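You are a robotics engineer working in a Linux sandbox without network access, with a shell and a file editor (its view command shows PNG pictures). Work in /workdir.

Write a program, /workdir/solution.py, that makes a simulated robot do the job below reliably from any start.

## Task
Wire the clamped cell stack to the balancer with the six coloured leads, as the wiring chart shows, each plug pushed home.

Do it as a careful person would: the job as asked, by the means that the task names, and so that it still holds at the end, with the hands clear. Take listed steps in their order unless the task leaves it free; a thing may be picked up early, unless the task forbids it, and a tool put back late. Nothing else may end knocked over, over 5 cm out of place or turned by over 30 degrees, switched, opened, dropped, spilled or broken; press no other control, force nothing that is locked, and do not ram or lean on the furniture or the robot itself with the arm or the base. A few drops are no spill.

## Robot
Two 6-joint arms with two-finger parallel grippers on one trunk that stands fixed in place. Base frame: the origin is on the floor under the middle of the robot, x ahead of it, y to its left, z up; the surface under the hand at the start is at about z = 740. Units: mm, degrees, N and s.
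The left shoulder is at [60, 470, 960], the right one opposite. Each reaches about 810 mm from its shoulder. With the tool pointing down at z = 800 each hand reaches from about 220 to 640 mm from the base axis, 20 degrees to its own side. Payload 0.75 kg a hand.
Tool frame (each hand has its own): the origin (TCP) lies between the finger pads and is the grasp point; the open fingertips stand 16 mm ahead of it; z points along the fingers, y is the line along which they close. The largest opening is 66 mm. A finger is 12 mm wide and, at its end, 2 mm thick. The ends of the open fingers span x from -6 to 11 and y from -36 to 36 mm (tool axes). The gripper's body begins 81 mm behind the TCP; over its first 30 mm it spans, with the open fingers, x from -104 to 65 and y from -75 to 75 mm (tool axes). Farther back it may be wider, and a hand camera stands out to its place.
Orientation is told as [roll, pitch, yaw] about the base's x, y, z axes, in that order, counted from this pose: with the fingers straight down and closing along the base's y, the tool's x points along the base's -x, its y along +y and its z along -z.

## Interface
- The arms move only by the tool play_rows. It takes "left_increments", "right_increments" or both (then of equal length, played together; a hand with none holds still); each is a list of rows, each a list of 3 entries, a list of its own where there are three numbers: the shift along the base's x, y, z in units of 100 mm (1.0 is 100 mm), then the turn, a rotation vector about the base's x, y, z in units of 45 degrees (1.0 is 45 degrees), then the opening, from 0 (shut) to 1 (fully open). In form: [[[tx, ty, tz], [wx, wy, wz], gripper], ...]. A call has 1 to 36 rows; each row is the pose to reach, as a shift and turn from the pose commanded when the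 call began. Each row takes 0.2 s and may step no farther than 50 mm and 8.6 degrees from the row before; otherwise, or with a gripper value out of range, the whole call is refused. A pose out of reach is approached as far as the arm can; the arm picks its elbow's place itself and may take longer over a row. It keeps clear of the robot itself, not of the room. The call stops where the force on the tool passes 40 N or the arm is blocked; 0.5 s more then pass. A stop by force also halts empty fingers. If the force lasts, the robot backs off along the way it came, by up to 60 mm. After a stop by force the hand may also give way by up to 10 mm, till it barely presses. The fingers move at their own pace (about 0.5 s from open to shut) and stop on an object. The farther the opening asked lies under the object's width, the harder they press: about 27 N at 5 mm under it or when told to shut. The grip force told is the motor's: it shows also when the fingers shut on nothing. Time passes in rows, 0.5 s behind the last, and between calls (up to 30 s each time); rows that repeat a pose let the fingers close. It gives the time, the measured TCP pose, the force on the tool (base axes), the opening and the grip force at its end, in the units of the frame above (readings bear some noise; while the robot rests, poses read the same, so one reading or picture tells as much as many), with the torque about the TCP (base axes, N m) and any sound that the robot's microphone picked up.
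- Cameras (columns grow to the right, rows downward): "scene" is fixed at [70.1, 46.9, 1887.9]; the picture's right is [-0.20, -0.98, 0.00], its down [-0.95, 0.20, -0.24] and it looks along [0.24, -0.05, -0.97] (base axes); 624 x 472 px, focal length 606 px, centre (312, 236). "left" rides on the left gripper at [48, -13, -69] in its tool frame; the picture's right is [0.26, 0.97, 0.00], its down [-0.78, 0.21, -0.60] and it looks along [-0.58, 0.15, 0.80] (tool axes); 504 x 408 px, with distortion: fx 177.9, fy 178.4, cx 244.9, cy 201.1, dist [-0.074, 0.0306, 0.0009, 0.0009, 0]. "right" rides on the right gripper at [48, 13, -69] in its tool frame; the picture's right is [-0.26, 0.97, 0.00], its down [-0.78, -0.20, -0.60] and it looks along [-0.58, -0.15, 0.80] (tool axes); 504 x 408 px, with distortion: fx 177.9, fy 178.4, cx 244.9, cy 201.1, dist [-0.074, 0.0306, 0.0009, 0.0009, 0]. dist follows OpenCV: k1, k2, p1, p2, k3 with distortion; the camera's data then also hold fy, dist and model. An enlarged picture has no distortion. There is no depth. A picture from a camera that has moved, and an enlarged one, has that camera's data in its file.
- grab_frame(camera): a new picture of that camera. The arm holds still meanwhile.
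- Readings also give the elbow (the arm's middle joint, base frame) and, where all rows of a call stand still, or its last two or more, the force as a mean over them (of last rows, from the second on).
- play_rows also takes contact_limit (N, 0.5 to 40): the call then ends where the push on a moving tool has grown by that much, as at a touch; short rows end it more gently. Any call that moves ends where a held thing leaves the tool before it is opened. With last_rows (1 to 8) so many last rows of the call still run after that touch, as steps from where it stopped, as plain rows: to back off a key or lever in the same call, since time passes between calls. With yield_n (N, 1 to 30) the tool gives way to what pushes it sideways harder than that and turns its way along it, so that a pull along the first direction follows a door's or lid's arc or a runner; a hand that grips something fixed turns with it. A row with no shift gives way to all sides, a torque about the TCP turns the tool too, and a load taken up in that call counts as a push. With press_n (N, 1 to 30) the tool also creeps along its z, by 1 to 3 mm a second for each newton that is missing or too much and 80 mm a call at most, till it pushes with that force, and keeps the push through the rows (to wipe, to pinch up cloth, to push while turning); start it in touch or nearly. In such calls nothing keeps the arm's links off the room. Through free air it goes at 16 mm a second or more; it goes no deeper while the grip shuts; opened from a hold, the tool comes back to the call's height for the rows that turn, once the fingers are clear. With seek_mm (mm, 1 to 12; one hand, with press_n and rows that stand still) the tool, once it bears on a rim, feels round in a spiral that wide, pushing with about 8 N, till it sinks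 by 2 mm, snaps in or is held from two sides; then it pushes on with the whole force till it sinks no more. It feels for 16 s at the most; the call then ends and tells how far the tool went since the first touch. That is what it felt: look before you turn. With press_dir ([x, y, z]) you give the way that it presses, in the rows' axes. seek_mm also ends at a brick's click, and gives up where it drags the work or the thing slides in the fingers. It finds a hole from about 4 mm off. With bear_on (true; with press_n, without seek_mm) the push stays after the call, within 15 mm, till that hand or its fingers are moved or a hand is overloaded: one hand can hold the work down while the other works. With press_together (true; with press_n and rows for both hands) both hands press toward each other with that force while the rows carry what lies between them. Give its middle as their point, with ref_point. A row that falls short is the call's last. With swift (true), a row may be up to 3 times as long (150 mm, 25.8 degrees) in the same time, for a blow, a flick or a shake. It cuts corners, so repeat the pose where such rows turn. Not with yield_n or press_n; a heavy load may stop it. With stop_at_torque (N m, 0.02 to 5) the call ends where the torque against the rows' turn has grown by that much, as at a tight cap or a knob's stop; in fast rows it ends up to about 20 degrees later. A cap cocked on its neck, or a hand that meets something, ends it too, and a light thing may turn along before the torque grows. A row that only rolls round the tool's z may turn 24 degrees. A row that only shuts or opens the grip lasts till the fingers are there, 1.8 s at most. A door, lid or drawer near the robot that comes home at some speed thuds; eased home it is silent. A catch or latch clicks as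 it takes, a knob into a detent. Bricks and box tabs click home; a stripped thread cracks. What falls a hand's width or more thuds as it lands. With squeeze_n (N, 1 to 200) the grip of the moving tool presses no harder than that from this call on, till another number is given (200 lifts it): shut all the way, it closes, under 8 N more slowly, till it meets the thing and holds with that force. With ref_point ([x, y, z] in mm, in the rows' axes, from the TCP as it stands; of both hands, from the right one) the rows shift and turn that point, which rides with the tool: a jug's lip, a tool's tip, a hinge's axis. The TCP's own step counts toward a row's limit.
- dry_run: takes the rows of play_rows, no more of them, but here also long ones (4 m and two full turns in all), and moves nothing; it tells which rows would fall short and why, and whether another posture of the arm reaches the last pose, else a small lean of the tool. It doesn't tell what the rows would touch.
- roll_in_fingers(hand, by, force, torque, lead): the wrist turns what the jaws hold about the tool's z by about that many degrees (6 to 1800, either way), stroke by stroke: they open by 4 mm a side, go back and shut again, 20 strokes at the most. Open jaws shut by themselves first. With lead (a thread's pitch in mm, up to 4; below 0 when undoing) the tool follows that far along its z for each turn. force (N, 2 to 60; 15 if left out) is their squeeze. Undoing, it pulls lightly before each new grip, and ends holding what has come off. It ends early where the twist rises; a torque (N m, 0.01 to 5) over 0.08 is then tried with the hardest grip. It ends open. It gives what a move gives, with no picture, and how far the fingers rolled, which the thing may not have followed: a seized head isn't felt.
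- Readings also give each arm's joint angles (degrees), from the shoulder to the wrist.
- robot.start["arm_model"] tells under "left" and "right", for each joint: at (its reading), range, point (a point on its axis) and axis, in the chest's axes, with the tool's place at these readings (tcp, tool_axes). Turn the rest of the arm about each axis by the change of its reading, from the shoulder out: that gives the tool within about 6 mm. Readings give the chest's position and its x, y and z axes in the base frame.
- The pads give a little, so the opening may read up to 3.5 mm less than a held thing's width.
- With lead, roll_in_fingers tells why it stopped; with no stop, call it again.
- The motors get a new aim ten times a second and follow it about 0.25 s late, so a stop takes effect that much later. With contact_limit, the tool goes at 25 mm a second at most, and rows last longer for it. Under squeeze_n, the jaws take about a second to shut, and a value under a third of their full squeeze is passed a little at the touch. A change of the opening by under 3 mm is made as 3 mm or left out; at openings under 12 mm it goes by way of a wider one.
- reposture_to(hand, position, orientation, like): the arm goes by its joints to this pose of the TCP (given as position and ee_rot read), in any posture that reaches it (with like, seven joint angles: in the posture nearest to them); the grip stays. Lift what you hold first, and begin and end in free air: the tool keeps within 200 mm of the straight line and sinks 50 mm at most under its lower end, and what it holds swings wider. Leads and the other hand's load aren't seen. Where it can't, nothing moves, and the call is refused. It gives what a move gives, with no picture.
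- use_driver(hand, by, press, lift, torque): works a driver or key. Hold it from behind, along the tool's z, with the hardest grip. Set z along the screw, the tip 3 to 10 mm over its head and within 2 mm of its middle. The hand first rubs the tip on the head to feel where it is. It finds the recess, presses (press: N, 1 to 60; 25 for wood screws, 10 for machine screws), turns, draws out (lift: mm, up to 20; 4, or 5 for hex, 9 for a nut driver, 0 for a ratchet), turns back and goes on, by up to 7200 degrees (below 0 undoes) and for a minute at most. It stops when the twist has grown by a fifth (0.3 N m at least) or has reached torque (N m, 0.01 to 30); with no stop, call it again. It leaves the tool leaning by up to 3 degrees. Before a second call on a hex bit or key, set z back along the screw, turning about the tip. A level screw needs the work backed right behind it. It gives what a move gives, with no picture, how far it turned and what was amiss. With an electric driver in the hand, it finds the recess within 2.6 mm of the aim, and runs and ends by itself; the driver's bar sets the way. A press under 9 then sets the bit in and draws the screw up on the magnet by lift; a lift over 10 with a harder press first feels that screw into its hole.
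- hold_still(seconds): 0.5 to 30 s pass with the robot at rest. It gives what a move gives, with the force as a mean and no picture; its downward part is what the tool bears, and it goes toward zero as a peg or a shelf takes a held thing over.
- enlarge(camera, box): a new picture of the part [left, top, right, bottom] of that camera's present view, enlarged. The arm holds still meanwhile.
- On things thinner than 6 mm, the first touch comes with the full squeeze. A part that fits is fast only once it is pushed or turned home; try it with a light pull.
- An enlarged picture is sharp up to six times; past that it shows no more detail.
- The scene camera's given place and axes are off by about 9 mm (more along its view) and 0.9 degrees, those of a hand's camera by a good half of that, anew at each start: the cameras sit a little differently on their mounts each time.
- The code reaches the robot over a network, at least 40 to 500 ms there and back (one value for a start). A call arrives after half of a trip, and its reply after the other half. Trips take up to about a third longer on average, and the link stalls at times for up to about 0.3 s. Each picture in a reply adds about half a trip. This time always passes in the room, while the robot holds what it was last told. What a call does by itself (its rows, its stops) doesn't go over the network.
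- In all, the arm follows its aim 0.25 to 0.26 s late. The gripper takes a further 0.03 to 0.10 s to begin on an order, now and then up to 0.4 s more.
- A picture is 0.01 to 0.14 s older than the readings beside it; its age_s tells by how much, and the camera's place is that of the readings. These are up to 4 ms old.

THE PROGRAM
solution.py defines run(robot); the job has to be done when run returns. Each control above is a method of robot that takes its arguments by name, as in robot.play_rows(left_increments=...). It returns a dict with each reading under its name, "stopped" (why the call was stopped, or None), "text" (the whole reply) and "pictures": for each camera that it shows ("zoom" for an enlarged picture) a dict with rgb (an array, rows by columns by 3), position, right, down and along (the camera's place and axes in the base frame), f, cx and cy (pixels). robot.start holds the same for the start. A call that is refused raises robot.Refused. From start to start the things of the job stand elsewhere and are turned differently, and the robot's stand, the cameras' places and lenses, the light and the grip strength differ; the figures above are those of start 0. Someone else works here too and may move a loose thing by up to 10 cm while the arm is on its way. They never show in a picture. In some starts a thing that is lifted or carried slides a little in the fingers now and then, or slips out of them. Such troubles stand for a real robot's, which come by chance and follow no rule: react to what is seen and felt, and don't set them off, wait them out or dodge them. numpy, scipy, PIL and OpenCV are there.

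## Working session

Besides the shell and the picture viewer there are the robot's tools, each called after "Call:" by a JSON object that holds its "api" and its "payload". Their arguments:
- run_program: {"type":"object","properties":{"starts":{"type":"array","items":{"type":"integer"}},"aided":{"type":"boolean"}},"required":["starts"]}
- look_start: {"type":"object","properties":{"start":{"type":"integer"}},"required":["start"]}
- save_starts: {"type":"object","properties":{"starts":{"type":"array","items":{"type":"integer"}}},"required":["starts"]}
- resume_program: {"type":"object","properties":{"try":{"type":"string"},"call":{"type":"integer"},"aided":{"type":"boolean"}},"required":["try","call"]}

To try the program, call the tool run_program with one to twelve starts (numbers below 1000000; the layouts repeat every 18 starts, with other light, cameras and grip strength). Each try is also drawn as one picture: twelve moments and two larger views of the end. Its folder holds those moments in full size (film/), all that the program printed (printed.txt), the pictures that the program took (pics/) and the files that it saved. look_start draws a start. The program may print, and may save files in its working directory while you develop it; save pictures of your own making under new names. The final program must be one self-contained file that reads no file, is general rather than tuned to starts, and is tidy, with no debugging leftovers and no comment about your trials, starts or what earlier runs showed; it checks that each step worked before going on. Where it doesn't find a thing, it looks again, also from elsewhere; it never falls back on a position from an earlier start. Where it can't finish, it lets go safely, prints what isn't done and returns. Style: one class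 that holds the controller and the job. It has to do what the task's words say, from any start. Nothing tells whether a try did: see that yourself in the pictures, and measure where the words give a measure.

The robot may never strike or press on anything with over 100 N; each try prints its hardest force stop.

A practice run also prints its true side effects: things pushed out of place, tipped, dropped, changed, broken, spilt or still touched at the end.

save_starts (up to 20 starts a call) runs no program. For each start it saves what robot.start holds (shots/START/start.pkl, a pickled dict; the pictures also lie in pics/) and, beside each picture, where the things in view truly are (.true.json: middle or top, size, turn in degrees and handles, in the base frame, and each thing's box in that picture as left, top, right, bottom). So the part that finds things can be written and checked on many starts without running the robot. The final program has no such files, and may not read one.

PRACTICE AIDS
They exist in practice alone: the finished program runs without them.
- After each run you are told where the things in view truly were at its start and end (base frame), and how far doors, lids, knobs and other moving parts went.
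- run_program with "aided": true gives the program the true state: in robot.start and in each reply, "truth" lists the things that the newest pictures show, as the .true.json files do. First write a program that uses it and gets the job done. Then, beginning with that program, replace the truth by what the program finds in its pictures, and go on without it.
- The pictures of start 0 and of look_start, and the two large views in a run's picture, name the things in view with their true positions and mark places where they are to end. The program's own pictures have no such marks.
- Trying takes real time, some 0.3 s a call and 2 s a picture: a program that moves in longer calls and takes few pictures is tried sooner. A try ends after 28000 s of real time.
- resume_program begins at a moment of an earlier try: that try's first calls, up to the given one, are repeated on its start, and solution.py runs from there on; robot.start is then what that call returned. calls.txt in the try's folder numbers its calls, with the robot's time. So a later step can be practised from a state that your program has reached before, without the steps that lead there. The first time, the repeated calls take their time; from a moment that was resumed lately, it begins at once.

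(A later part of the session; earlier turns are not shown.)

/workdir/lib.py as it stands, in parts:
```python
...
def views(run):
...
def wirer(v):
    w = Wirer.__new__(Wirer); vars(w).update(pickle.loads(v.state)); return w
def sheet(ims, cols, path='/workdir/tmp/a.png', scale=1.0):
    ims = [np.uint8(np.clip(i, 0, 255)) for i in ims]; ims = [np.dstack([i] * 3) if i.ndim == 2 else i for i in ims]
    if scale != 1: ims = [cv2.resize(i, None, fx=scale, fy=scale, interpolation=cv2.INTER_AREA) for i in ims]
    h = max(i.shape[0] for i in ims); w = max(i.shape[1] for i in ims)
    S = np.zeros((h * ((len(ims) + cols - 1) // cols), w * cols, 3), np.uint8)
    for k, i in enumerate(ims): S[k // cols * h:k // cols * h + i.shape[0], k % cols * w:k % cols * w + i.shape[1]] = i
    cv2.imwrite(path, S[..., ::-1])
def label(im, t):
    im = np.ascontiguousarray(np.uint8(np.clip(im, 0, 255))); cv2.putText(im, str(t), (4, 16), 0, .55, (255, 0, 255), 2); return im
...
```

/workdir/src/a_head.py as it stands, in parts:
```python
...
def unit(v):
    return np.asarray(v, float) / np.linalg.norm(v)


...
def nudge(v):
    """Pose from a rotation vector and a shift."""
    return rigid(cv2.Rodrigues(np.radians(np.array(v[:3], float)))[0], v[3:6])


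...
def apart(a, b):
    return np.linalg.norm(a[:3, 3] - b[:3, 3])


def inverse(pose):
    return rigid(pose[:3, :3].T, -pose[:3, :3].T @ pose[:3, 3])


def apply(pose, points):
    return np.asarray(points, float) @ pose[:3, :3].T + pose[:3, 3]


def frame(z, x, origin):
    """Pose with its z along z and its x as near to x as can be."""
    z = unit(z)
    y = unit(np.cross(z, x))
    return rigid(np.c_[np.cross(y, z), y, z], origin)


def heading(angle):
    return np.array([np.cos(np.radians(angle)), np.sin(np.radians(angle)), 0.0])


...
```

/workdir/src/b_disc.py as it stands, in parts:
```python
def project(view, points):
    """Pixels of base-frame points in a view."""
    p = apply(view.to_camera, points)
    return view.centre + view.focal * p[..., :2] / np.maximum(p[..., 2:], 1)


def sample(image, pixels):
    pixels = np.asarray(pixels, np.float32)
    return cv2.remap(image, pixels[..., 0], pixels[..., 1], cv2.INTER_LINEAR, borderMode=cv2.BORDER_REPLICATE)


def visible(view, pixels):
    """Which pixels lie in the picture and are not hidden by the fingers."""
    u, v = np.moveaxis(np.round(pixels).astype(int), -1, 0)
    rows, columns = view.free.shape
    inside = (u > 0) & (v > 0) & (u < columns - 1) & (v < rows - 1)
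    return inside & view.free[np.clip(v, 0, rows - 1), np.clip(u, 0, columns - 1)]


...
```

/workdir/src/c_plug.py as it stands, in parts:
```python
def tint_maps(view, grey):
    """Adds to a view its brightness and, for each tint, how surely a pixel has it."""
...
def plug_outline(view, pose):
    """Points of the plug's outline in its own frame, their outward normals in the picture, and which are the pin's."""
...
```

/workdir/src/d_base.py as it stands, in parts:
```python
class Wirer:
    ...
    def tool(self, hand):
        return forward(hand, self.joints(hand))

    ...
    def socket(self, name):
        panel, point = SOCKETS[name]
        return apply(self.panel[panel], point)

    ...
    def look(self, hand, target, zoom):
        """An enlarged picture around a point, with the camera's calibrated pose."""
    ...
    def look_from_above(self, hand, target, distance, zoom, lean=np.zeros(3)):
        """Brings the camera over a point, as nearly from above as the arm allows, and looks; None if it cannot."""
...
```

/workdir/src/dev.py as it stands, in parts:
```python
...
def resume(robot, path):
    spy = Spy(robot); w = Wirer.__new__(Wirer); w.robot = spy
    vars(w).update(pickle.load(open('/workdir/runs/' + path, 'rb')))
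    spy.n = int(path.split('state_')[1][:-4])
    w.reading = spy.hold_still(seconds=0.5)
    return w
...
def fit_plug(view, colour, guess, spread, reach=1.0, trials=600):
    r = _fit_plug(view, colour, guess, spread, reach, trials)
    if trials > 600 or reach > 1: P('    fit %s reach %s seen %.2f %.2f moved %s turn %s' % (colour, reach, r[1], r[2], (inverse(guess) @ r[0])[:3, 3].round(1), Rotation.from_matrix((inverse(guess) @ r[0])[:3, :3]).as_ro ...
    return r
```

```bash
cd /workdir; cat src/g_insert.py src/h_job.py src/dev.py src/x3.py src/x4.py; cat lib.py show.py tipl.py; cat mk2.sh; ls runs | tail -20
```

```text
    # ---- inserting ----

    def insertion(self, hand, socket, held):
        """Cost and pose of the best way to stand a plug, held like that, in a socket."""
        foot, best = self.socket(socket), (np.inf, None)
        for azimuth in range(0, 360, 15):
            home = frame(-Z, heading(azimuth), foot + PLUG_FACE * Z)
            tool = home @ inverse(held)
            cost = self.reach_cost(hand, (tool, shift(60 * Z) @ tool), BODY_WIDTH + 8)
            if cost < best[0]:
                eye = apply(tool, self.mount[hand][:3, 3]) + 28 * Z
                tops = [self.socket(name) + height * Z for name in self.plugged for height in (10, 25, 40)]
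                hidden = bool(tops) and segment_distance(np.array(tops), eye, foot).min() < 17
                cost += 12 * hidden + abs(backward(hand, tool)[3]) / 15
                if cost < best[0]:
                    best = cost, home
        return best

    def sight_socket(self, view, socket):
        """Where this view shows the socket's mouth; the calibrated place if its disc is hidden."""
        key, point = SOCKETS[socket]
        panel = self.panel[key]
        for reach in (4, 1.5):
            middle = fit_disc(view, panel, point, reach)
            if middle is None:
                break
            panel = panel @ shift(middle - point)
        return apply(panel, point)

    def thread(self, hand, socket):
        """Sets the held plug's pin into the socket's mouth; tells whether it went in."""
        load, touching = self.held[hand], False
        home = self.insertion(hand, socket, load.pose)[1]
        if home is None:
            return False
        self.travel(hand, backward(hand, shift(60 * Z) @ home @ inverse(load.pose)), 30)
        self.settle(hand, shift(38 * Z) @ home @ inverse(load.pose), 1, 1)
        for _ in range(5):
            view = self.look(hand, (self.socket(socket) + apply(self.tool(hand) @ load.pose, 10 * Z)) / 2, 3)
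            if not self.check_hold(hand, view):
                return False
            mouth = self.sight_socket(view, socket)
            if touching:
                tip = apply(view.tool @ load.pose, PLUG_TIP * Z)
                ray = tip - view.camera[:3, 3]
                load.pose = inverse(view.tool) @ shift(ray * (mouth[2] - tip[2]) / ray[2]) @ view.tool @ load.pose
                self.step(hand, 34 * Z)
            upright = frame(-Z, home[:3, 0], mouth + (PLUG_TIP + 14) * Z)
            self.settle(hand, upright @ inverse(load.pose), 1, 1)
            point = apply(load.pose, PLUG_TIP * Z)
            self.approach(hand, point, mouth, -Z, (9, 5.5, 2.5), 0.6)
            self.step(hand, -10 * Z, speed=3)
            self.press(hand, 15, 8)
            if mouth[2] - apply(self.tool(hand), point)[2] > 4:
                return True
            touching = True
        return False

    def press(self, hand, force, rows, direction=-1):
        """Pushes straight down (or pulls up), giving way sideways."""
        self.play(hand, [(np.zeros(3), np.zeros(3))] * rows, press_n=force, press_dir=[0, 0, direction], yield_n=1)

    def press_home(self, hand):
        """Pushes the threaded plug down firmly; tells whether it snapped in."""
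        for force in (28, 30, 30):
            self.press(hand, force, 15)
            snapped = 'snap' in self.reading['text']
            self.press(hand, 1, 8)
            if snapped:
                return True
        return False

    # ---- the job ----

    def refind(self, colour, last):
        """Looks for the loose plugs of a lead: where one was last, then all over the table."""
        side = 1 if last[1] > self.panel['stack'][1, 3] else -1
        return self.search([colour], [(last, np.zeros(3))] + self.survey_places(side) + self.survey_places(-side))

    def fetch(self, colour):
        """Takes the lead up by one of its plugs; gives the hand that has it, or None."""
        ways, last = self.ways(colour), self.panel['stack'][:3, 3]
        for _ in range(8):
            if not self.lying[colour]:
                self.refind(colour, last)
            plan = self.plan(self.lying[colour], ways)
            if plan is None:
                return None
            last = plan.plug.pose[:3, 3]
            plan = self.aim(plan, ways)
            if plan and self.pick(plan):
                self.lying[colour] = []
                if self.hoist(plan.hand, apply(plan.plug.pose, -100 * Z)):
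                    return plan.hand
        return None

    def fit_to_insert(self, hand):
        load = self.held[hand]
        return 0.58 < load.pose[2, 2] and load.pose[0, 2] > 0 and self.insertion(hand, socket_of(load.colour, hand), load.pose)[1] is not None

    def stand_by(self, hand):
        """Holds the plug pin down, high up on the hand's own side, so that the cable hangs clear of the panels."""
        place = self.panel['stack'][:3, 3] + (-50, 165 * SIDE[hand] - 105, 210)
        grip = inverse(self.held[hand].pose) if self.fit_to_insert(hand) else AIR_GRIP
        self.travel(hand, backward(hand, self.catch_pose(hand, place)[1] @ grip), 25)

    def regrip(self, hand):
        """The other hand holds the lead up while this one lets its plug go and takes it anew."""
        other = OTHER[hand]
        self.stand_by(hand)
        self.stand_by(other)
        self.let_go(hand, 40)
        self.park(hand)
        return self.check_hold(other) and self.catch(hand)

    def connect(self, hand):
        """Brings the held plug home in its socket and lets it go; tells whether that was done."""
        socket = socket_of(self.held[hand].colour, hand)
        if not (self.thread(hand, socket) and self.press_home(hand)):
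            return False
        self.plugged[socket] = self.tool(hand) @ self.held[hand].pose
        self.let_go(hand, 24)
        self.park(hand)
        return True

    def wire(self, colour):
        """Plugs in both ends of a lead."""
        holder = self.fetch(colour)
        if holder is None or not self.catch(OTHER[holder]):
            return False
        if not self.fit_to_insert(holder):
            if not self.regrip(holder):
                return False
            holder = OTHER[holder]
        self.stand_by(holder)
        self.stand_by(OTHER[holder])
        return all(self.check_hold(hand) and self.connect(hand) for hand in SIDE)



# ======== development hooks (not part of the final program) ========
import pickle, time, os, traceback
np.set_printoptions(precision=2, suppress=True, linewidth=220)
OUT = open('out.txt', 'w'); LOG = []; CALLS = [0]
def P(*a): print(*a, file=OUT, flush=True)
STATE = ('opening', 'offsets', 'mount', 'panel', 'table', 'lying', 'plugged', 'held')
class Spy:
    def __init__(s, robot): s._r = robot; s.start = robot.start; s.Refused = robot.Refused; s.truth = robot.start.get('truth'); s.n = 0
    def __getattr__(s, k):
        f = getattr(s._r, k)
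        def g(**kw):
            r = f(**kw); s.n += 1; s.truth = r.get('truth') or s.truth; s.last = r
            with open('calls.pkl', 'ab') as fh: pickle.dump((s.n, k, kw, {a: b for a, b in r.items() if a not in ('pictures',)}), fh)
            if r.get('stopped'): P('   [%d] STOP' % s.n, r['stopped'][:110])
            for l in r.get('text', '').split('\n'):
                if 'heard' in l: P('   [%d]' % s.n, l)
            return r
        return g
_look = Wirer.look
def look(self, hand, target, zoom):
    import sys
    v = _look(self, hand, target, zoom)
    d = {k: x for k, x in vars(v).items() if k not in ('tint', 'light')}; d['image'] = v.image.astype(np.uint8); d['free'] = np.packbits(v.free); d['n'] = self.robot.n
    d['tag'] = sys._getframe(1).f_code.co_name + '<' + sys._getframe(2).f_code.co_name; d['truth'] = self.robot.truth; d['target'] = np.array(target)
    d['state'] = pickle.dumps({k: v for k, v in vars(self).items() if k not in ('robot', 'reading', 'lens')}); d['tools'] = {h: self.tool(h) for h in SIDE}
    d['open'] = self.reading[hand + '_opening']
    with open('views.pkl', 'ab') as f: pickle.dump(d, f)
    v.n = self.robot.n
    return v
Wirer.look = look
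def mark(w, name):
    P('MARK', name, 'call', w.robot.n, 't', w.reading['time_s'])
    pickle.dump({k: v for k, v in vars(w).items() if k not in ('robot', 'reading')}, open('state_%d.pkl' % w.robot.n, 'wb'))
def resume(robot, path):
    spy = Spy(robot); w = Wirer.__new__(Wirer); w.robot = spy
    vars(w).update(pickle.load(open('/workdir/runs/' + path, 'rb')))
    spy.n = int(path.split('state_')[1][:-4])
    w.reading = spy.hold_still(seconds=0.5)
    return w
def say(w, h, tag=''):
    T = w.tool(h); r = w.reading
    P('  [%d]' % w.robot.n, tag, 't', r['time_s'], T[:3, 3], 'F', r[h + '_force'], 'op', r[h + '_opening'], r[h + '_gripper_force'], 'q', w.joints(h).round(0))
def trace(name, fmt=None):
    f = getattr(Wirer, name)
    def g(self, *a, **k):
        n0 = self.robot.n; t0 = time.process_time(); r = f(self, *a, **k)
        try: txt = fmt(self, a, r) if fmt else ''
        except Exception as e: txt = 'fmt ' + repr(e)
        P('[%d-%d] %s%s -> %s %s' % (n0, self.robot.n, name, [x for x in a if isinstance(x, str)], r if isinstance(r, (bool, str, np.bool_, type(None))) else '*', txt))
        return r
    setattr(Wirer, name, g)
def lean_of(G): return np.degrees(np.arctan2(G[2, 2], -G[0, 2]))
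def showplan(w, p): return p and 'c%.0f %s op%d lean%.0f st%.0f at %s az%.0f lit%d' % (p.cost, p.hand, p.opening, lean_of(p.grip), apply(p.grip, (-2, 0, 17.5))[2], (p.plug.pose[:3, 3] - w.panel['stack'][:3, 3]).round(0), bearing(p.plug.pose[:3, 2]), len(p.plug.litter))
def showhold(w, h):
    L = w.held[h]
    if not L: return 'empty'
    G = inverse(L.pose); return 'lean%.1f corner%s yaw%.1f roll%.1f op%.1f' % (lean_of(G), apply(G, (-2, 0, 17.5)).round(1), np.degrees(L.pose[1, 2]), np.degrees(L.pose[1, 0]), w.reading[h + '_opening'])
trace('aim', lambda w, a, r: showplan(w, r))
trace('close_on', lambda w, a, r: 'op %.1f miss %s' % (w.reading[a[0] + '_opening'], (inverse(a[1]) @ w.tool(a[0]))[:3, 3].round(1)))
trace('approach', lambda w, a, r: 'err %s' % (apply(w.tool(a[0]), a[1]) - a[2]).round(1))
trace('check_hold', lambda w, a, r: showhold(w, a[0]))
trace('sight_socket', lambda w, a, r: str((r - w.socket(a[1])).round(1)))
trace('thread', lambda w, a, r: 'az%.0f q%s tip %s' % (bearing((w.tool(a[0]) @ w.held[a[0]].pose)[:3, 0]), w.joints(a[0]).round(0), (apply(w.tool(a[0]) @ w.held[a[0]].pose, 32 * Z) - w.socket(a[1])).round(1)))
trace('press_home', lambda w, a, r: 'z %.1f F%s' % (apply(w.tool(a[0]) @ w.held[a[0]].pose, 16 * Z)[2] - w.table, w.force(a[0])))
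trace('press', lambda w, a, r: '%s z %.1f F%s' % (a[1], (lambda p: p[2] - min(w.socket(n)[2] + 1e3 * (abs(w.socket(n)[1] - p[1]) > 30) for n in SOCKETS))(apply(w.tool(a[0]) @ w.held[a[0]].pose, 32 * Z)), w.force(a[0])))
trace('meeting_point', lambda w, a, r: (r - w.panel['stack'][:3, 3]).round(0))
for n in ('hoist', 'catch', 'wire', 'fetch', 'connect'): trace(n)
_fit_plug = fit_plug
def fit_plug(view, colour, guess, spread, reach=1.0, trials=600):
    r = _fit_plug(view, colour, guess, spread, reach, trials)
    if trials > 600 or reach > 1: P('    fit %s reach %s seen %.2f %.2f moved %s turn %s' % (colour, reach, r[1], r[2], (inverse(guess) @ r[0])[:3, 3].round(1), Rotation.from_matrix((inverse(guess) @ r[0])[:3, :3]).as_rotvec(degrees=True).round(0)))
    return r
def overview(w, tag):
    v = w.robot.enlarge(camera='scene', box=box_of(w))['pictures']['zoom']['rgb']
    cv2.imwrite('ov_%03d_%s.png' % (w.robot.n, tag), v[..., ::-1])
def box_of(w):
    p = w.robot.start['pictures']['scene'] if 'scene' in w.robot.start['pictures'] else w.scene
    c = apply(inverse(frame(p['along'], p['right'], p['position'])), w.panel['stack'][:3, 3] + (0, -100, -20))
    u = np.array([p['cx'], p['cy']]) + p['f'] * c[:2] / c[2]; h = np.array([150, 113.])
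    return [float(x) for x in np.r_[u - h, u + h]]
def run(robot):
    w = Wirer(Spy(robot)); w.scene = robot.start['pictures']['scene']
    w.calibrate()
    for side, cs in ((1, ('black', 'white', 'green')), (-1, ('blue', 'red', 'yellow'))):
        P('search', w.search(cs, w.survey_places(side)), w.robot.n)
    for c in ('blue', 'red', 'yellow', 'black', 'green', 'white'):
        mark(w, c)
        ok = w.wire(c)
        overview(w, c)
        if not ok: break
    mark(w, 'end')
def high_pose(w, hand, point):
    load = w.held[hand]; opts = []; here = w.joints(hand)
    out = bearing(point - shoulder(hand))
    for az, pitch, roll in itertools.product((-30, 0, 30), (-0.6, -0.3, 0, 0.3), (90, -90, 60, -60, 120, -120)):
        R = frame(heading(out + az) + pitch * Z, -Z, (0, 0, 0)) @ spin(2, roll)
        plug = R @ load.pose
        T = shift(point - apply(plug, -45 * Z)) @ R
        q = backward(hand, T)
        if joint_margin(q) > 5: opts.append((60 / joint_margin(q) + 6 * abs(plug[2, 2]) + np.abs(q - here).max() / 40, q))
    return min(opts, key=lambda o: o[0])[1]
def run(robot):
    w = Wirer(Spy(robot))
    w.calibrate()
    for side, cs in ((1, ('black', 'white', 'green')), (-1, ('blue', 'red', 'yellow'))):
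        P('search', w.search(cs, w.survey_places(side)), w.robot.n)
    mark(w, 'survey')
    S = w.panel['stack'][:3, 3]
    c = 'red'; ways = [x for x in w.ways('5') if x.purpose == 'insert']
    plan = w.aim(w.plan(w.lying[c], ways), ways); w.pick(plan); h = plan.hand; o = OTHER[h]
    mark(w, 'picked')
    p = apply(plan.plug.pose, -100 * Z)
    def tr(tag): P(tag, w.reading['time_s'], [(t['centre'], t['tilt'], t['yaw']) for t in w.robot.truth if t['name'] == c + ' plug'], apply(w.tool(h) @ w.held[h].pose, -28 * Z), w.joints(h).round(0))
    q1 = high_pose(w, h, np.r_[p[:2], w.table + 630])
    w.follow(h, w.path_through(h, [w.raised(h, w.joints(h), w.table + 200), q1]), 25)
    w.robot.grab_frame(camera='scene'); tr('lifted')
    spot = np.array([S[0] - 100, -100, w.table + 130])
    w.follow(h, w.path_through(h, [high_pose(w, h, spot + 500 * Z)]), 15)
    w.robot.grab_frame(camera='scene'); tr('moved')
    home = frame(-Z, unit((shoulder(o) - spot) * [1, 1, 0]), spot)
    w.opening[o] = 50; w.travel(o, backward(o, home @ grip_pose(42, -2, 8) @ shift(-90 * Z)))
    for k in range(8):
        w.look(o, spot, 1.6); w.reading = w.robot.hold_still(seconds=0.5 if k < 6 else 5); tr('hang')
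    mark(w, 'end')
import pickle, sys, glob
src = ''.join(open(f).read() for f in sorted(glob.glob('/workdir/src/[a-h]_*.py')))
exec(src)
np.set_printoptions(precision=2, suppress=True, linewidth=220)
def views(run):
    out = []
    with open('/workdir/runs/%s/views.pkl' % run, 'rb') as f:
        while True:
            try: d = pickle.load(f)
            except EOFError: break
            v = SimpleNamespace(**d); v.rgb = v.image; v.image = np.float32(v.image)
            v.free = np.unpackbits(v.free)[:v.image.shape[0] * v.image.shape[1]].reshape(v.image.shape[:2]) > 0
            out.append(v)
    return out
def wirer(v):
    w = Wirer.__new__(Wirer); vars(w).update(pickle.loads(v.state)); return w
def sheet(ims, cols, path='/workdir/tmp/a.png', scale=1.0):
    ims = [np.uint8(np.clip(i, 0, 255)) for i in ims]; ims = [np.dstack([i] * 3) if i.ndim == 2 else i for i in ims]
    if scale != 1: ims = [cv2.resize(i, None, fx=scale, fy=scale, interpolation=cv2.INTER_AREA) for i in ims]
    h = max(i.shape[0] for i in ims); w = max(i.shape[1] for i in ims)
    S = np.zeros((h * ((len(ims) + cols - 1) // cols), w * cols, 3), np.uint8)
    for k, i in enumerate(ims): S[k // cols * h:k // cols * h + i.shape[0], k % cols * w:k % cols * w + i.shape[1]] = i
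    cv2.imwrite(path, S[..., ::-1])
def label(im, t):
    im = np.ascontiguousarray(np.uint8(np.clip(im, 0, 255))); cv2.putText(im, str(t), (4, 16), 0, .55, (255, 0, 255), 2); return im
def outline(v):
    im = v.rgb.copy(); e = v.free ^ ndimage.binary_erosion(v.free, border_value=1); im[e] = (255, 0, 255); return im
def greys(V, w):
    G = {}
    for h in SIDE:
        R = []
        for v in V:
            if v.hand == h and 'calibrate' in v.tag and np.linalg.norm(v.target - w.panel['stack'][:3, 3]) < 40:
                w.place_camera(v); gx, gy = np.mgrid[-40:40:4, -60:60:4]; px = project(v, apply(w.panel['stack'], np.stack([gx, gy, 0 * gx], -1)))
                R.append(np.median(sample(v.image, px)[visible(v, px)], 0))
        G[h] = np.median(R, 0)
    return G
def draw(im, v, pose, col=(255, 0, 255)):
    pts = plug_outline(v, pose)[0]
    for p in project(v, apply(pose, pts)): cv2.circle(im, tuple(np.int32(np.round(p * 8))), 6, col, -1, cv2.LINE_AA, 3)

def calls(run):
    out = {}
    with open('/workdir/runs/%s/calls.pkl' % run, 'rb') as f:
        while True:
            try: n, k, kw, r = pickle.load(f)
            except EOFError: break
            out[n] = (k, kw, r)
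    return out
# show.py RUN n1 n2 ... : views with the held plug (next state) and sockets drawn
from lib import *
run = sys.argv[1]; V = views(run); ims = []
want = [int(a) for a in sys.argv[2:] if a.isdigit()]; opt = dict(a.split('=') for a in sys.argv[2:] if '=' in a)
for v in V:
    if v.n in want or ('tag' in opt and opt['tag'] in v.tag and int(opt.get('lo', 0)) <= v.n <= int(opt.get('hi', 9999))):
        w = wirer(v); im = v.rgb.copy(); L = w.held[v.hand]
        if opt.get('draw', '1') == '1' and w.grey:
            tint_maps(v, w.grey[v.hand])
            if L:
                pose, b, p = fit_plug(v, L.colour, v.tool @ L.pose, (1.2, 3, 2, 1.5, .5, 2)); draw(im, v, pose)
                cv2.putText(im, '%.2f %.2f' % (b, p), (4, 40), 0, .55, (255, 0, 255), 2)
            if 'thread' in v.tag:
                s = min(SOCKETS, key=lambda s: np.linalg.norm(w.socket(s) - v.target)); m = w.sight_socket(v, s)
                for a in range(0, 360, 15):
                    for r in (DISC_RADIUS, 2): cv2.circle(im, tuple(np.int32(project(v, m + r * heading(a)) * 8)), 6, (0, 255, 255), -1, cv2.LINE_AA, 3)
        ims.append(label(im, '%d %s' % (v.n, v.tag.split('<')[0])))
sheet(ims, int(opt.get('cols', 3)), scale=float(opt.get('s', 1)))
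print(len(ims))
# tipl.py RUN hand socket lo hi : tip relative to the socket for each call
from lib import *
run, h, s, lo, hi = sys.argv[1:4] + [int(a) for a in sys.argv[4:6]]
V = views(run); C = calls(run)
for n in range(lo, hi + 1):
    k, kw, r = C[n]
    if k == 'enlarge': continue
    v = [v for v in V if v.n > n and wirer(v).held[h]]; v = v[0] if v else V[-1]; w = wirer(v); w.reading = r
    T = w.tool(h) @ w.held[h].pose; rows = kw.get(h + '_increments')
    print(n, (apply(T, 32 * Z) - w.socket(s)).round(1), 'tilt', np.degrees(T[:2, 2]).round(1), 'cmd', rows and (np.array(rows[-1][0]) * 100).round(1), rows and (np.array(rows[-1][1]) * 45).round(1), kw.get('press_n', ''), 'F', w.force(h).round(0), 'q', w.joints(h).round(1))
#!/bin/bash
cd /workdir/src; cat [a-h]_*.py dev.py "$@" > ../solution.py; python3 -m py_compile ../solution.py
018_start25
018_start34
018_start6
018_start9
019_start0
019_start1
019_start2
019_start25
019_start3
019_start4
019_start5
019_start6
020_start2
020_start4
020_start6
021_start2
021_start4
022_start2
022_start3
022_start6
```

View /workdir/start0/pics/000_scene.png

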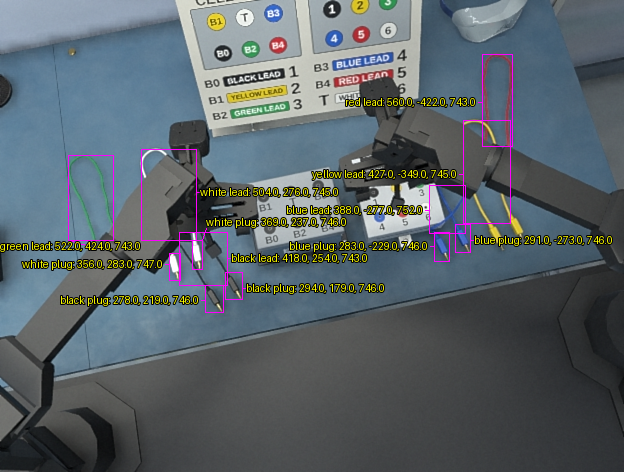

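```bash
cd /workdir; ls runs/022_start2 runs/022_start3; cat runs/022_start2/out.txt | cut -c1-200 | head -120
```

```text
runs/022_start2:
calls.pkl
calls.txt
film
film.png
out.txt
ov_186_blue.png
pics
printed.txt
solution.py
state_186.pkl
state_70.pkl
views.pkl

runs/022_start3:
calls.pkl
calls.txt
film
film.png
out.txt
ov_155_blue.png
pics
printed.txt
solution.py
state_155.pkl
state_70.pkl
views.pkl
search True 67
search True 70
MARK blue call 70 t 101.6
[70-73] aim[] -> * c50 right op28 lean0 st-3 at [  39. -319. -115.] az-177 lit45
[74-79] approach['right'] -> True err [ 0.1  0.2 -2.6]
[73-80] close_on['right'] -> True op 11.9 miss [-0.1  0.3  2.7]
[81-82] check_hold['right'] -> True lean-0.0 corner[-5.9 -0.3 -2.5] yaw0.8 roll0.5 op11.9
[82-84] hoist['right'] -> True 
[70-84] fetch['blue'] -> right 
[84-84] meeting_point['right'] -> * [ -90. -138.   78.]
    fit blue reach 1.0 seen 0.97 0.98 moved [ 17.7 -10.2   1.2] turn [1. 2. 8.]
    fit blue reach 1.0 seen 1.00 0.97 moved [ 2.7 -0.5 -1.7] turn [ 1.  1. -8.]
[91-95] approach['left'] -> True err [ 0.4 -0.4  0.2]
[90-96] close_on['left'] -> True op 11.9 miss [-0.9  0.3  0.4]
[84-96] catch['left'] -> True 
   [99] heard: thud
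[101-102] check_hold['left'] -> True lean40.3 corner[-7.   0.  -2.6] yaw-0.3 roll0.1 op11.8
[102-102] meeting_point['left'] -> * [-90. 162.  78.]
    fit blue reach 1.0 seen 0.91 0.56 moved [ 12.  -41.1  -2. ] turn [  5.   1. -19.]
    fit blue reach 1.0 seen 0.90 0.61 moved [ 2.   2.5 -0.4] turn [ 3.  1. -1.]
[109-113] approach['right'] -> True err [-0.8  0.5  0.5]
[108-114] close_on['right'] -> True op 11.8 miss [-1.   0.9 -0. ]
[102-114] catch['right'] -> True 
   [116] STOP stopped in row 5 (right hand): the force on the tool passed its limit at 40 N (the readings are from after the
[116-117] check_hold['left'] -> True lean40.4 corner[-6.8 -0.  -2.4] yaw-0.4 roll-0.0 op11.8
[120-120] check_hold['left'] -> True lean39.8 corner[-6.1  0.1 -2.8] yaw-0.4 roll0.2 op11.8
[120-120] sight_socket['B3'] -> * [0. 0. 0.]
[121-130] approach['left'] -> True err [ 1.2 -0.3  2. ]
[131-132] press['left'] -> None 15 z -0.1 F[-3.   5.5 15.6]
[133-133] check_hold['left'] -> True lean37.9 corner[-6.2  0.1 -3.2] yaw-1.3 roll0.7 op11.9
[133-133] sight_socket['B3'] -> * [0.1 1.5 0. ]
[135-144] approach['left'] -> True err [ 1.4 -0.9  4.7]
[145-146] press['left'] -> None 15 z 0.2 F[-2.2  4.3 15.5]
[147-147] check_hold['left'] -> True lean36.8 corner[-7.1  0.2 -3. ] yaw-0.8 roll0.5 op11.8
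[147-147] sight_socket['B3'] -> * [0.1 1.7 0. ]
[149-158] approach['left'] -> True err [-0.   0.9  1.2]
[159-160] press['left'] -> None 15 z 0.5 F[-1.7  4.8 15. ]
[161-161] check_hold['left'] -> True lean34.0 corner[-8.6  0.3 -3. ] yaw-1.5 roll0.2 op11.9
[161-161] sight_socket['B3'] -> * [0.2 1.5 0. ]
[163-169] approach['left'] -> True err [0.1 0.5 2.8]
[170-171] press['left'] -> None 15 z -0.4 F[-4.6  4.5 14.7]
[172-172] check_hold['left'] -> True lean31.3 corner[-9.5  0.4 -3.2] yaw-1.6 roll-0.1 op11.9
[172-172] sight_socket['B3'] -> * [0.3 1.9 0. ]
[174-183] approach['left'] -> True err [ 2.2 -0.1  2.3]
[184-185] press['left'] -> None 15 z 0.6 F[-2.6  4.2 15.6]
[117-185] thread['left', 'B3'] -> False az90 q[ 41.  48.  65.  73.  43. -98.] tip [ 5.9 -2.8  0.6]
[117-185] connect['left'] -> False 
[70-185] wire['blue'] -> False 
MARK end call 186 t 245.4
```

```bash
cd /workdir; grep -l seek_mm *.py src_old_handover/* runs/*/solution.py 2>/dev/null; grep -h -n seek_mm *.py | cut -c1-220; ls runs; cat > tmp/t1.py <<'E'
import sys; sys.path.insert(0,'/workdir')
from lib import *
for run in ('020_start2','020_start4','020_start6','021_start2','021_start4','022_start2','022_start3','022_start6'):
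    V=views(run)
    print(run,[(v.n,v.tag.split('<')[0][:6],v.hand[0],wirer(v).held[v.hand].colour[:3] if wirer(v).held[v.hand] else '') for v in V if v.n>70])
print(V[-1].truth[:3], V[-1].image.shape, V[-1].focal)
E
python3 tmp/t1.py
```

```text
e10.py
mode.py
runs/012_start8/solution.py
runs/015_start8/solution.py
11:        d.rows(h, [[[0, 0, 0], [0, 0, 0], 0]] * 5, press_n=10, press_dir=[0, 0, -1], seek_mm=sk)
1:MODE=[dict(press_n=15,seek_mm=2),dict(press_n=28,seek_mm=2)]
002_start16
003_start16
004_start3
004_start8
005_start3
005_start8
006_start8
007_start8
008_start8
009_start8
010_start8
011_start8
012_start8
013_start8
014_start8
015_start8
016_start8
017_start1
017_start15
018_start0
018_start11
018_start13
018_start17
018_start2
018_start22
018_start25
018_start34
018_start6
018_start9
019_start0
019_start1
019_start2
019_start25
019_start3
019_start4
019_start5
019_start6
020_start2
020_start4
020_start6
021_start2
021_start4
022_start2
022_start3
022_start6
020_start2 [(73, 'aim', 'r', ''), (81, 'check_', 'r', 'red'), (84, 'thread', 'r', 'red'), (99, 'look_f', 'r', ''), (102, 'aim', 'r', ''), (110, 'check_', 'r', 'red'), (119, 'aim', 'r', ''), (127, 'check_', 'r', 'red'), (130, 'thread', 'r', 'red'), (145, 'aim', 'l', ''), (153, 'check_', 'l', 'whi'), (156, 'thread', 'l', 'whi'), (162, 'thread', 'l', 'whi'), (169, 'thread', 'l', 'whi'), (180, 'thread', 'l', 'whi'), (188, 'thread', 'l', 'whi'), (213, 'aim', 'l', ''), (216, 'aim', 'l', ''), (225, 'check_', 'l', 'whi'), (228, 'thread', 'l', 'whi'), (238, 'thread', 'l', 'whi'), (251, 'thread', 'l', 'whi')]
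020_start4 [(72, 'look_f', 'r', ''), (74, 'look_f', 'r', ''), (76, 'look_f', 'r', ''), (79, 'aim', 'r', ''), (87, 'check_', 'r', 'red'), (90, 'thread', 'r', 'red'), (98, 'thread', 'r', 'red'), (108, 'thread', 'r', 'red'), (120, 'thread', 'r', 'red'), (130, 'thread', 'r', 'red'), (157, 'aim', 'r', ''), (160, 'aim', 'r', ''), (168, 'check_', 'r', 'red'), (171, 'thread', 'r', 'red'), (180, 'thread', 'r', 'red'), (192, 'thread', 'r', 'red'), (199, 'thread', 'r', 'red'), (210, 'thread', 'r', 'red'), (228, 'aim', 'r', ''), (231, 'aim', 'r', ''), (240, 'check_', 'r', 'red'), (243, 'thread', 'r', 'red'), (251, 'thread', 'r', 'red'), (262, 'thread', 'r', 'red')]
020_start6 [(72, 'look_f', 'r', ''), (75, 'aim', 'r', ''), (83, 'check_', 'r', 'red'), (86, 'thread', 'r', 'red'), (97, 'look_f', 'r', ''), (100, 'aim', 'r', ''), (108, 'check_', 'r', 'red'), (111, 'thread', 'r', 'red'), (127, 'aim', 'r', ''), (129, 'look_f', 'r', ''), (132, 'aim', 'r', ''), (134, 'look_f', 'r', ''), (137, 'aim', 'r', ''), (139, 'look_f', 'r', ''), (142, 'aim', 'r', ''), (144, 'look_f', 'r', ''), (147, 'aim', 'r', ''), (149, 'look_f', 'r', ''), (152, 'aim', 'r', ''), (154, 'look_f', 'r', ''), (157, 'aim', 'r', ''), (159, 'look_f', 'r', ''), (162, 'aim', 'r', '')]
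021_start2 [(73, 'aim', 'r', ''), (81, 'check_', 'r', 'red'), (87, 'run', 'l', ''), (89, 'run', 'l', ''), (91, 'run', 'l', ''), (93, 'run', 'l', ''), (95, 'run', 'l', ''), (97, 'run', 'l', ''), (99, 'run', 'l', ''), (101, 'run', 'l', '')]
021_start4 [(72, 'look_f', 'r', ''), (74, 'look_f', 'r', ''), (76, 'look_f', 'r', ''), (79, 'aim', 'r', ''), (88, 'check_', 'r', 'red'), (94, 'run', 'l', ''), (96, 'run', 'l', ''), (98, 'run', 'l', ''), (100, 'run', 'l', ''), (102, 'run', 'l', ''), (104, 'run', 'l', ''), (106, 'run', 'l', ''), (108, 'run', 'l', '')]
022_start2 [(73, 'aim', 'r', ''), (82, 'check_', 'r', 'blu'), (88, 'catch', 'l', ''), (90, 'catch', 'l', ''), (102, 'check_', 'l', 'blu'), (106, 'catch', 'r', ''), (108, 'catch', 'r', ''), (117, 'check_', 'l', 'blu'), (120, 'thread', 'l', 'blu'), (133, 'thread', 'l', 'blu'), (147, 'thread', 'l', 'blu'), (161, 'thread', 'l', 'blu'), (172, 'thread', 'l', 'blu')]
022_start3 [(72, 'aim', 'r', ''), (80, 'check_', 'r', 'blu'), (85, 'catch', 'l', ''), (87, 'catch', 'l', ''), (96, 'check_', 'l', 'blu'), (99, 'thread', 'l', 'blu'), (112, 'thread', 'l', 'blu'), (126, 'thread', 'l', 'blu'), (135, 'thread', 'l', 'blu'), (146, 'thread', 'l', 'blu')]
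022_start6 [(72, 'look_f', 'r', ''), (75, 'aim', 'r', ''), (84, 'check_', 'r', 'blu'), (89, 'catch', 'l', ''), (91, 'catch', 'l', ''), (93, 'catch', 'l', ''), (95, 'catch', 'l', ''), (97, 'catch', 'l', ''), (99, 'catch', 'l', '')]
[{'name': 'green lead', 'centre': [497.0, 331.0, 743.0], 'corners': [[380.0, 339.0, 746.0], [385.0, 296.0, 746.0], [597.0, 329.0, 742.0], [587.0, 362.0, 742.0]], 'top_z': 746.0}, {'name': 'green plug', 'centre': [352.0, 336.0, 746.0], 'size': [13.0, 13.0, 60.0], 'yaw': -83.0, 'tilt': 90, 'foot_top_z': [740.0, 753.0]}, {'name': 'green plug', 'centre': [357.0, 293.0, 746.0], 'size': [13.0, 13.0, 60.0], 'yaw': -83.0, 'tilt': 90, 'foot_top_z': [740.0, 753.0]}] (408, 504, 3) 407.1
```

```bash
cd /workdir; cat > src/x5.py <<'E'
def run(robot):
    w = resume(robot, '022_start3/state_70.pkl')
    for c in ('yellow', 'red'):
        plug = w.lying[c][0]
        t = apply(plug.pose, 2 * Z)
        for lean in (np.zeros(3), 0.8 * plug.pose[:3, 2], 0.7 * plug.pose[:3, 1]):
            v = w.look_from_above('right', t, 165, 2, lean)
            if v is None: continue
            pose = fit_plug(v, c, plug.pose, (4, 3, 5, 1.2, 1.5, 1.5), 2)[0]
            w.look('right', apply(pose, 2 * Z), 5.5)
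    t = w.socket('5')
    for lean in (np.zeros(3), -1.2 * X):
        v = w.look_from_above('right', t, 160, 6, lean)
E
./mk2.sh x5.py; grep -n "^ *70\b" runs/022_start3/calls.txt | head -2
```

```text
70:70 95.3 s enlarge
```

Call:
{"api": "resume_program", "payload": {"try": "022_start3", "call": 70, "aided": true}}

```text
start 3: the program ran to its end; ended at 115 s after 23 calls; force stops 0; side effects: none; picture: runs/023_start3/film.png
truly, at the start (base frame, mm): green lead middle [455.0, 419.0, 743.0]; green plug middle [312.0, 440.0, 746.0], turned -90.0 degrees; green plug middle [312.0, 396.0, 746.0], turned -90.0 degrees; white lead middle [550.0, 364.0, 743.0]; white plug middle [415.0, 312.0, 746.0], turned -60.0 degrees; white plug middle [437.0, 273.0, 746.0], turned -60.0 degrees; black lead middle [453.0, 209.0, 743.0]; black plug middle [323.0, 204.0, 746.0], turned -97.0 degrees; black plug middle [318.0, 161.0, 746.0], turned -97.0 degrees; blue lead middle [522.0, -249.0, 743.0]; blue plug middle [379.0, -225.0, 746.0], turned -91.0 degrees; blue plug middle [378.0, -269.0, 746.0], turned -91.0 degrees; red lead middle [508.0, -346.0, 743.0]; red plug middle [368.0, -310.0, 746.0], turned -96.0 degrees; red plug middle [364.0, -354.0, 746.0], turned -96.0 degrees; yellow lead middle [449.0, -452.0, 743.0]
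truly, at the end (base frame, mm): green lead middle [455.0, 419.0, 743.0]; green plug middle [312.0, 440.0, 746.0], turned -90.0 degrees; green plug middle [312.0, 396.0, 746.0], turned -90.0 degrees; white lead middle [550.0, 364.0, 743.0]; white plug middle [415.0, 312.0, 746.0], turned -60.0 degrees; white plug middle [437.0, 273.0, 746.0], turned -60.0 degrees; black lead middle [453.0, 209.0, 743.0]; black plug middle [323.0, 204.0, 746.0], turned -97.0 degrees; black plug middle [318.0, 161.0, 746.0], turned -97.0 degrees; blue lead middle [522.0, -249.0, 743.0]; blue plug middle [379.0, -225.0, 746.0], turned -91.0 degrees; blue plug middle [378.0, -269.0, 746.0], turned -91.0 degrees; red lead middle [508.0, -346.0, 743.0]; red plug middle [368.0, -310.0, 746.0], turned -96.0 degrees; red plug middle [364.0, -354.0, 746.0], turned -96.0 degrees; yellow lead middle [449.0, -452.0, 743.0]
```

```bash
cd /workdir; cat > tmp/t1.py <<'E'
import sys; sys.path.insert(0,'/workdir')
from lib import *
V=[v for v in views('023_start3') if v.focal>900]
print([(v.n,round(v.focal)) for v in V])
sheet([label(v.rgb,v.n) for v in V][:3]+[label(v.rgb,v.n) for v in V][-3:],3)
E
python3 tmp/t1.py
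```

```text
[(74, 923), (77, 929), (80, 928), (83, 931), (86, 912), (89, 927), (91, 1006), (93, 1008)]
```

View /workdir/tmp/a.png

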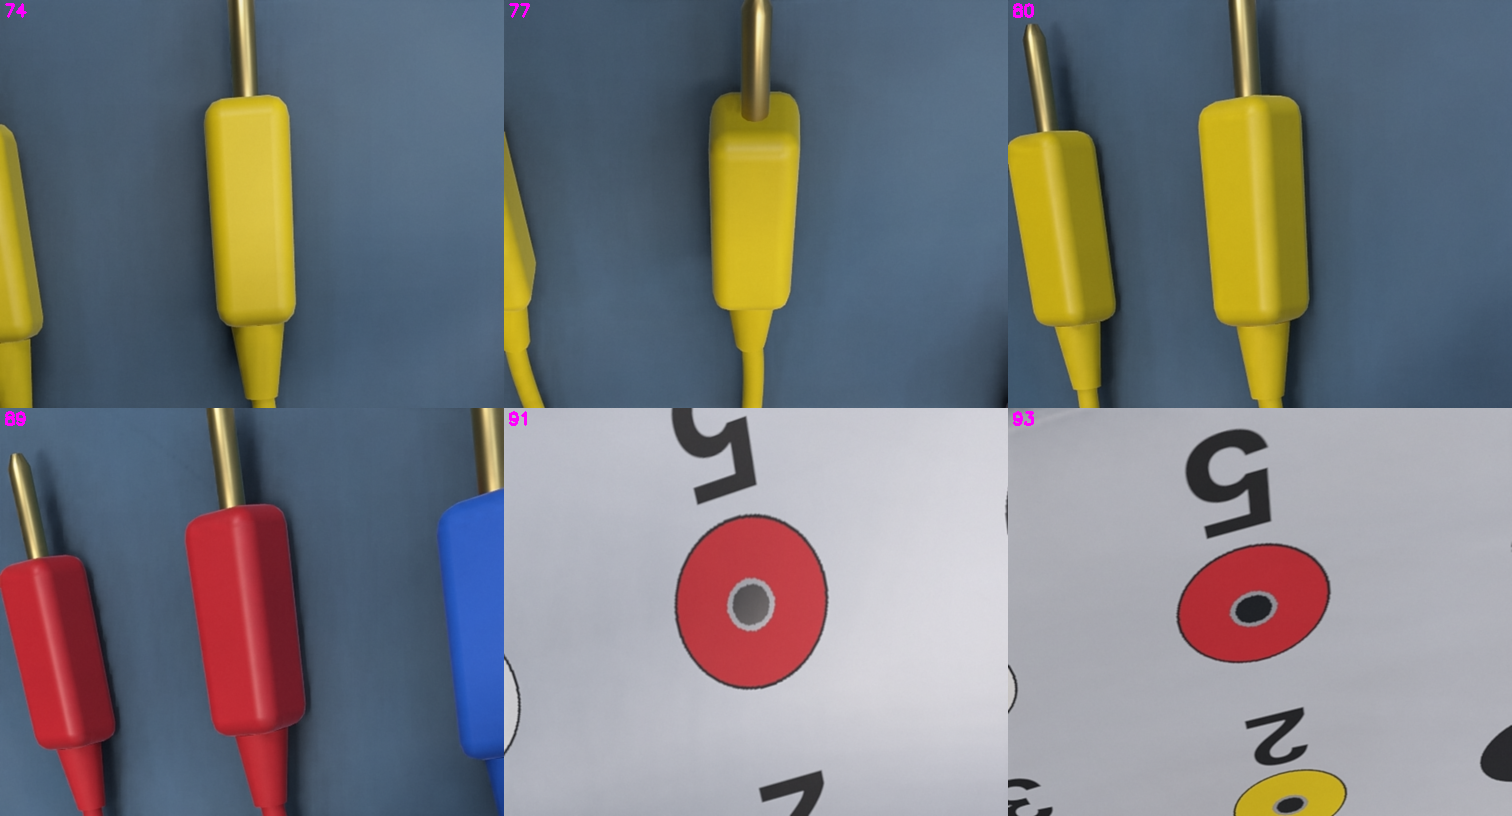

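```bash
cd /workdir; cat > tmp/shape.py <<'E'
import sys; sys.path.insert(0,'/workdir')
import lib
from lib import *
names='half bevel face pinr cone tip tipr rel0 rel1 tail'.split()
S0=np.array([6.5,2,16,1.9,29.6,32,0.7,4.5,2.6,-28.])
circle = np.array([heading(a) for a in range(0, 360, 15)])
ball = np.array([unit(v) for v in itertools.product((-3,-2, -1, 0, 1, 2,3), repeat=3) if max(map(abs,v))==3])
def parts(S):
    half,bev,face,pr,cone,tip,tr,r0,r1,tail=S
    pin, relief = (np.vstack([r * circle + z * Z for r, z in rings]) for rings in (((pr, face), (pr, cone), (tr, tip)), ((r0, -face), (r1, tail))))
    return pin, bev*ball + np.where(ball < 0, -1, 1) * [half-bev, half-bev, face-bev], relief
S=S0.copy(); lib.plug_parts=lambda: parts(S)
def edges(v,pose,span):
    pts,nrm,pin,scale=plug_outline(v,pose)
    px=project(v,apply(pose,pts)); off=np.arange(-span*scale-2,span*scale+2.01,.25)[:,None]
    prof=sample(v.image,px+off[...,None]*nrm)
    g=(ndimage.gaussian_filter1d(prof,3,axis=0,order=1)**2).sum(2)**.5*4
    g[:8]=0; g[-8:]=0
    pk=g.max(0); cr=np.maximum(g-.7*pk,0)+1e-9; o=(cr*off).sum(0)/cr.sum(0)
    ok=visible(v,px)&(pk>5)
    return (px+o[:,None]*nrm)[ok],scale
def sd(v,pose,S,E):
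    hulls=[]
    out=[]
    for part in parts(S):
        p=project(v,apply(pose,part)); h=p[cv2.convexHull(np.float32(p),returnPoints=False)[:,0]]
        e=np.roll(h,-1,0)-h; n=np.c_[e[:,1],-e[:,0]]/(np.linalg.norm(e,axis=1)[:,None]+1e-12)
        out.append(((E[:,None]-h)*n).sum(2).max(1))
    return np.min(out,0)
V=views('023_start3'); D=[]
for a,v in zip(V,V[1:]):
    if v.focal>900 and v.n<90:
        w=wirer(v); c='yellow' if v.n<81 else 'red'; tint_maps(v,w.grey[v.hand]); tint_maps(a,w.grey[v.hand])
        for u in (a,v):
          for pl in w.lying[c]:
            p,b,pn=fit_plug(u,c,pl.pose,(4,3,5,1.2,1.5,1.5),2)
            if b>.8 and visible(u,project(u,apply(p,[-14*Z,14*Z]))).all() and u.focal>900: D.append([u,p,c])
for run,ns in (('020_start2',(81,110,127)),('020_start4',(87,168,240)),('022_start2',(82,88,90,102)),('022_start3',(80,85,87))):
    for v in views(run):
        if v.n in ns and 'check' in v.tag:
            w=wirer(v); tint_maps(v,w.grey[v.hand]); L=w.held[v.hand]; p=v.tool@L.pose
            for k in range(3): p,b,pn=fit_plug(v,L.colour,p,(1.2,3,2,3,.5,3))
            D.append([v,p,L.colour])
print(len(D))
for span in (.9,.6,.4):
    E=[edges(v,p,span) for v,p,c in D]
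    def res(x):
        s=S.copy(); s[1:]+=x[:9]
        return np.concatenate([sd(v,p@nudge(x[9+6*k:15+6*k]),s,e)/sc/.08 for k,((v,p,c),(e,sc)) in enumerate(zip(D,E))]+[x/5])
    n=9+6*len(D); sp=np.zeros((sum(len(e) for e,_ in E)+n,n),bool); i=0
    for k,(e,_) in enumerate(E): sp[i:i+len(e),:9]=1; sp[i:i+len(e),9+6*k:15+6*k]=1; i+=len(e)
    sp[i:]=np.eye(n)
    f=least_squares(res,np.zeros(n),loss='cauchy',max_nfev=25,jac_sparsity=sp,diff_step=None); x=f.x; S[1:]+=x[:9]
    for k,d in enumerate(D): d[1]=d[1]@nudge(x[9+6*k:15+6*k])
    print(dict(zip(names,S.round(2))),np.median(abs(f.fun))*.08)
for v,p,c in D:
    w=wirer(v); print(v.n,c,'dist %.1f'%apart(v.camera,p),'height %.2f'%(p[2,3]-w.table), np.degrees(p[2,1:3]).round(1))
E
time python3 tmp/shape.py
```

```text
17
{'half': np.float64(6.5), 'bevel': np.float64(2.44), 'face': np.float64(15.86), 'pinr': np.float64(1.81), 'cone': np.float64(29.76), 'tip': np.float64(32.0), 'tipr': np.float64(0.62), 'rel0': np.float64(4.48), 'rel1': np.float64(2.76), 'tail': np.float64(-28.03)} 0.10110723410396201
{'half': np.float64(6.5), 'bevel': np.float64(2.46), 'face': np.float64(15.82), 'pinr': np.float64(1.83), 'cone': np.float64(29.97), 'tip': np.float64(32.01), 'tipr': np.float64(0.8), 'rel0': np.float64(4.5), 'rel1': np.float64(2.78), 'tail': np.float64(-28.03)} 0.07746564096807217
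{'half': np.float64(6.5), 'bevel': np.float64(2.58), 'face': np.float64(15.84), 'pinr': np.float64(1.89), 'cone': np.float64(30.05), 'tip': np.float64(31.93), 'tipr': np.float64(0.9), 'rel0': np.float64(4.51), 'rel1': np.float64(2.79), 'tail': np.float64(-28.03)} 0.06632763748333821
74 yellow dist 171.0 height 5.78 [-0.2 -2.2]
77 yellow dist 165.6 height 5.63 [-0.2 -1.1]
80 yellow dist 165.9 height 5.94 [-11.8  -1.1]
80 yellow dist 194.9 height 5.97 [-18.    0.2]
83 red dist 156.2 height 7.70 [-0.1 -2.5]
86 red dist 166.5 height 6.03 [4.5 0.5]
89 red dist 165.7 height 6.61 [-8.  -2.1]
89 red dist 195.0 height 6.41 [10.6 -0.9]
81 red dist 98.9 height 66.43 [-1.3  2.7]
110 red dist 97.9 height 68.68 [-2.4  3.5]
127 red dist 99.4 height 68.49 [-1.6  2.8]
87 red dist 103.5 height 68.33 [-1.   2.3]
168 red dist 101.7 height 68.39 [-1.9 -0.6]
240 red dist 104.1 height 66.09 [-1.7  1.6]
82 blue dist 94.9 height 63.13 [-1.8  2.3]
102 blue dist 105.5 height 326.42 [ -1.1 -57.2]
80 blue dist 98.4 height 76.37 [-0.7  1. ]
real	0m12.150s
user	0m11.956s
sys	0m0.356s
```

```bash
cd /workdir; python3 - <<'E'
s=open('tmp/shape.py').read()
s=s.replace("""for k,((v,p,c),(e,sc)) in enumerate(zip(D,E))]+[x/5])""","""for k,((v,p,c),(e,sc)) in enumerate(zip(D,E))]+[np.array([prior(v,p@nudge(x[9+6*k:15+6*k])) for k,(v,p,c) in enumerate(D)]),x/5])""")
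s=s.replace("print(len(D))","""print(len(D))
def prior(v,p):
    return np.degrees(p[2,1])/.3 if v.focal>900 else np.degrees((inverse(v.tool)@p)[1,0])/.3
for d in D:
    v,p,c=d; d[1]=frame(p[:3,2],Z if v.focal>900 else np.cross(v.tool[:3,1],p[:3,2])*np.sign(np.cross(v.tool[:3,1],p[:3,2])@p[:3,0]),p[:3,3])
""")
s=s.replace("for e,_ in E)+n,n)","for e,_ in E)+n+len(D),n)").replace("    sp[i:]=np.eye(n)","    for k in range(len(D)): sp[i,9+6*k:15+6*k]=1; i+=1\n    sp[i:]=np.eye(n)")
s=s.replace("dict(zip(names,S.round(2)))","' '.join('%s %.2f'%a for a in zip(names,S))").replace("(.9,.6,.4)","(.9,.6,.4,.4,.4)").replace("max_nfev=25","max_nfev=60")
s+='''
ims=[]
for k in (1,2,6,8,14,15):
    v,p,c=D[k]; im=cv2.resize(v.rgb,None,fx=3,fy=3,interpolation=cv2.INTER_CUBIC); q=project(v,apply(p,plug_outline(v,p)[0]))*3+1
    for u in q: cv2.circle(im,tuple(np.int32(u*8)),10,(255,0,255),-1,cv2.LINE_AA,3)
    m=np.int32(project(v,apply(p,14*Z))*3); x0=np.clip(m[0]-230,0,1512-460); y0=np.clip(m[1]-330,0,1224-600); ims.append(im[y0:y0+600,x0:x0+460])
sheet(ims,3)
'''
open('tmp/shape.py','w').write(s)
E
time python3 tmp/shape.py
```

```text
17
half 6.50 bevel 2.86 face 16.00 pinr 1.79 cone 30.04 tip 32.00 tipr 0.54 rel0 4.49 rel1 2.79 tail -28.03 0.07357660595222162
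half 6.50 bevel 2.91 face 15.99 pinr 1.84 cone 30.12 tip 32.07 tipr 0.65 rel0 4.49 rel1 2.81 tail -28.03 0.06060891741220566
half 6.50 bevel 2.92 face 15.99 pinr 1.92 cone 30.09 tip 32.02 tipr 0.87 rel0 4.50 rel1 2.80 tail -28.03 0.05212328420508503
half 6.50 bevel 2.92 face 15.99 pinr 1.94 cone 30.03 tip 31.97 tipr 0.96 rel0 4.50 rel1 2.80 tail -28.03 0.04609293132786435
half 6.50 bevel 2.93 face 15.99 pinr 1.94 cone 30.00 tip 31.98 tipr 0.97 rel0 4.50 rel1 2.80 tail -28.02 0.04488667363221119
74 yellow dist 170.5 height 6.37 [-0.1 -2.2]
77 yellow dist 165.2 height 5.89 [ 0.  -1.1]
80 yellow dist 165.4 height 6.46 [ 0.1 -1. ]
80 yellow dist 194.7 height 6.15 [-0.   0.2]
83 red dist 156.4 height 7.51 [-0.  -2.5]
86 red dist 165.6 height 6.81 [-0.   0.3]
89 red dist 165.8 height 6.50 [ 0.  -2.1]
89 red dist 195.4 height 6.14 [ 0.  -0.8]
81 red dist 98.9 height 66.49 [-0.3  2.6]
110 red dist 97.8 height 68.75 [-0.3  3.5]
127 red dist 99.4 height 68.49 [0.1 2.8]
87 red dist 103.7 height 68.18 [-0.4  2.2]
168 red dist 101.9 height 68.24 [ 0.1 -0.7]
240 red dist 104.3 height 65.92 [-0.8  1.7]
82 blue dist 94.8 height 63.15 [-1.1  2.3]
102 blue dist 105.8 height 326.30 [ -1.1 -57.2]
80 blue dist 98.5 height 76.33 [-0.  1.]
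real	0m39.548s
user	0m39.412s
sys	0m0.270s
```

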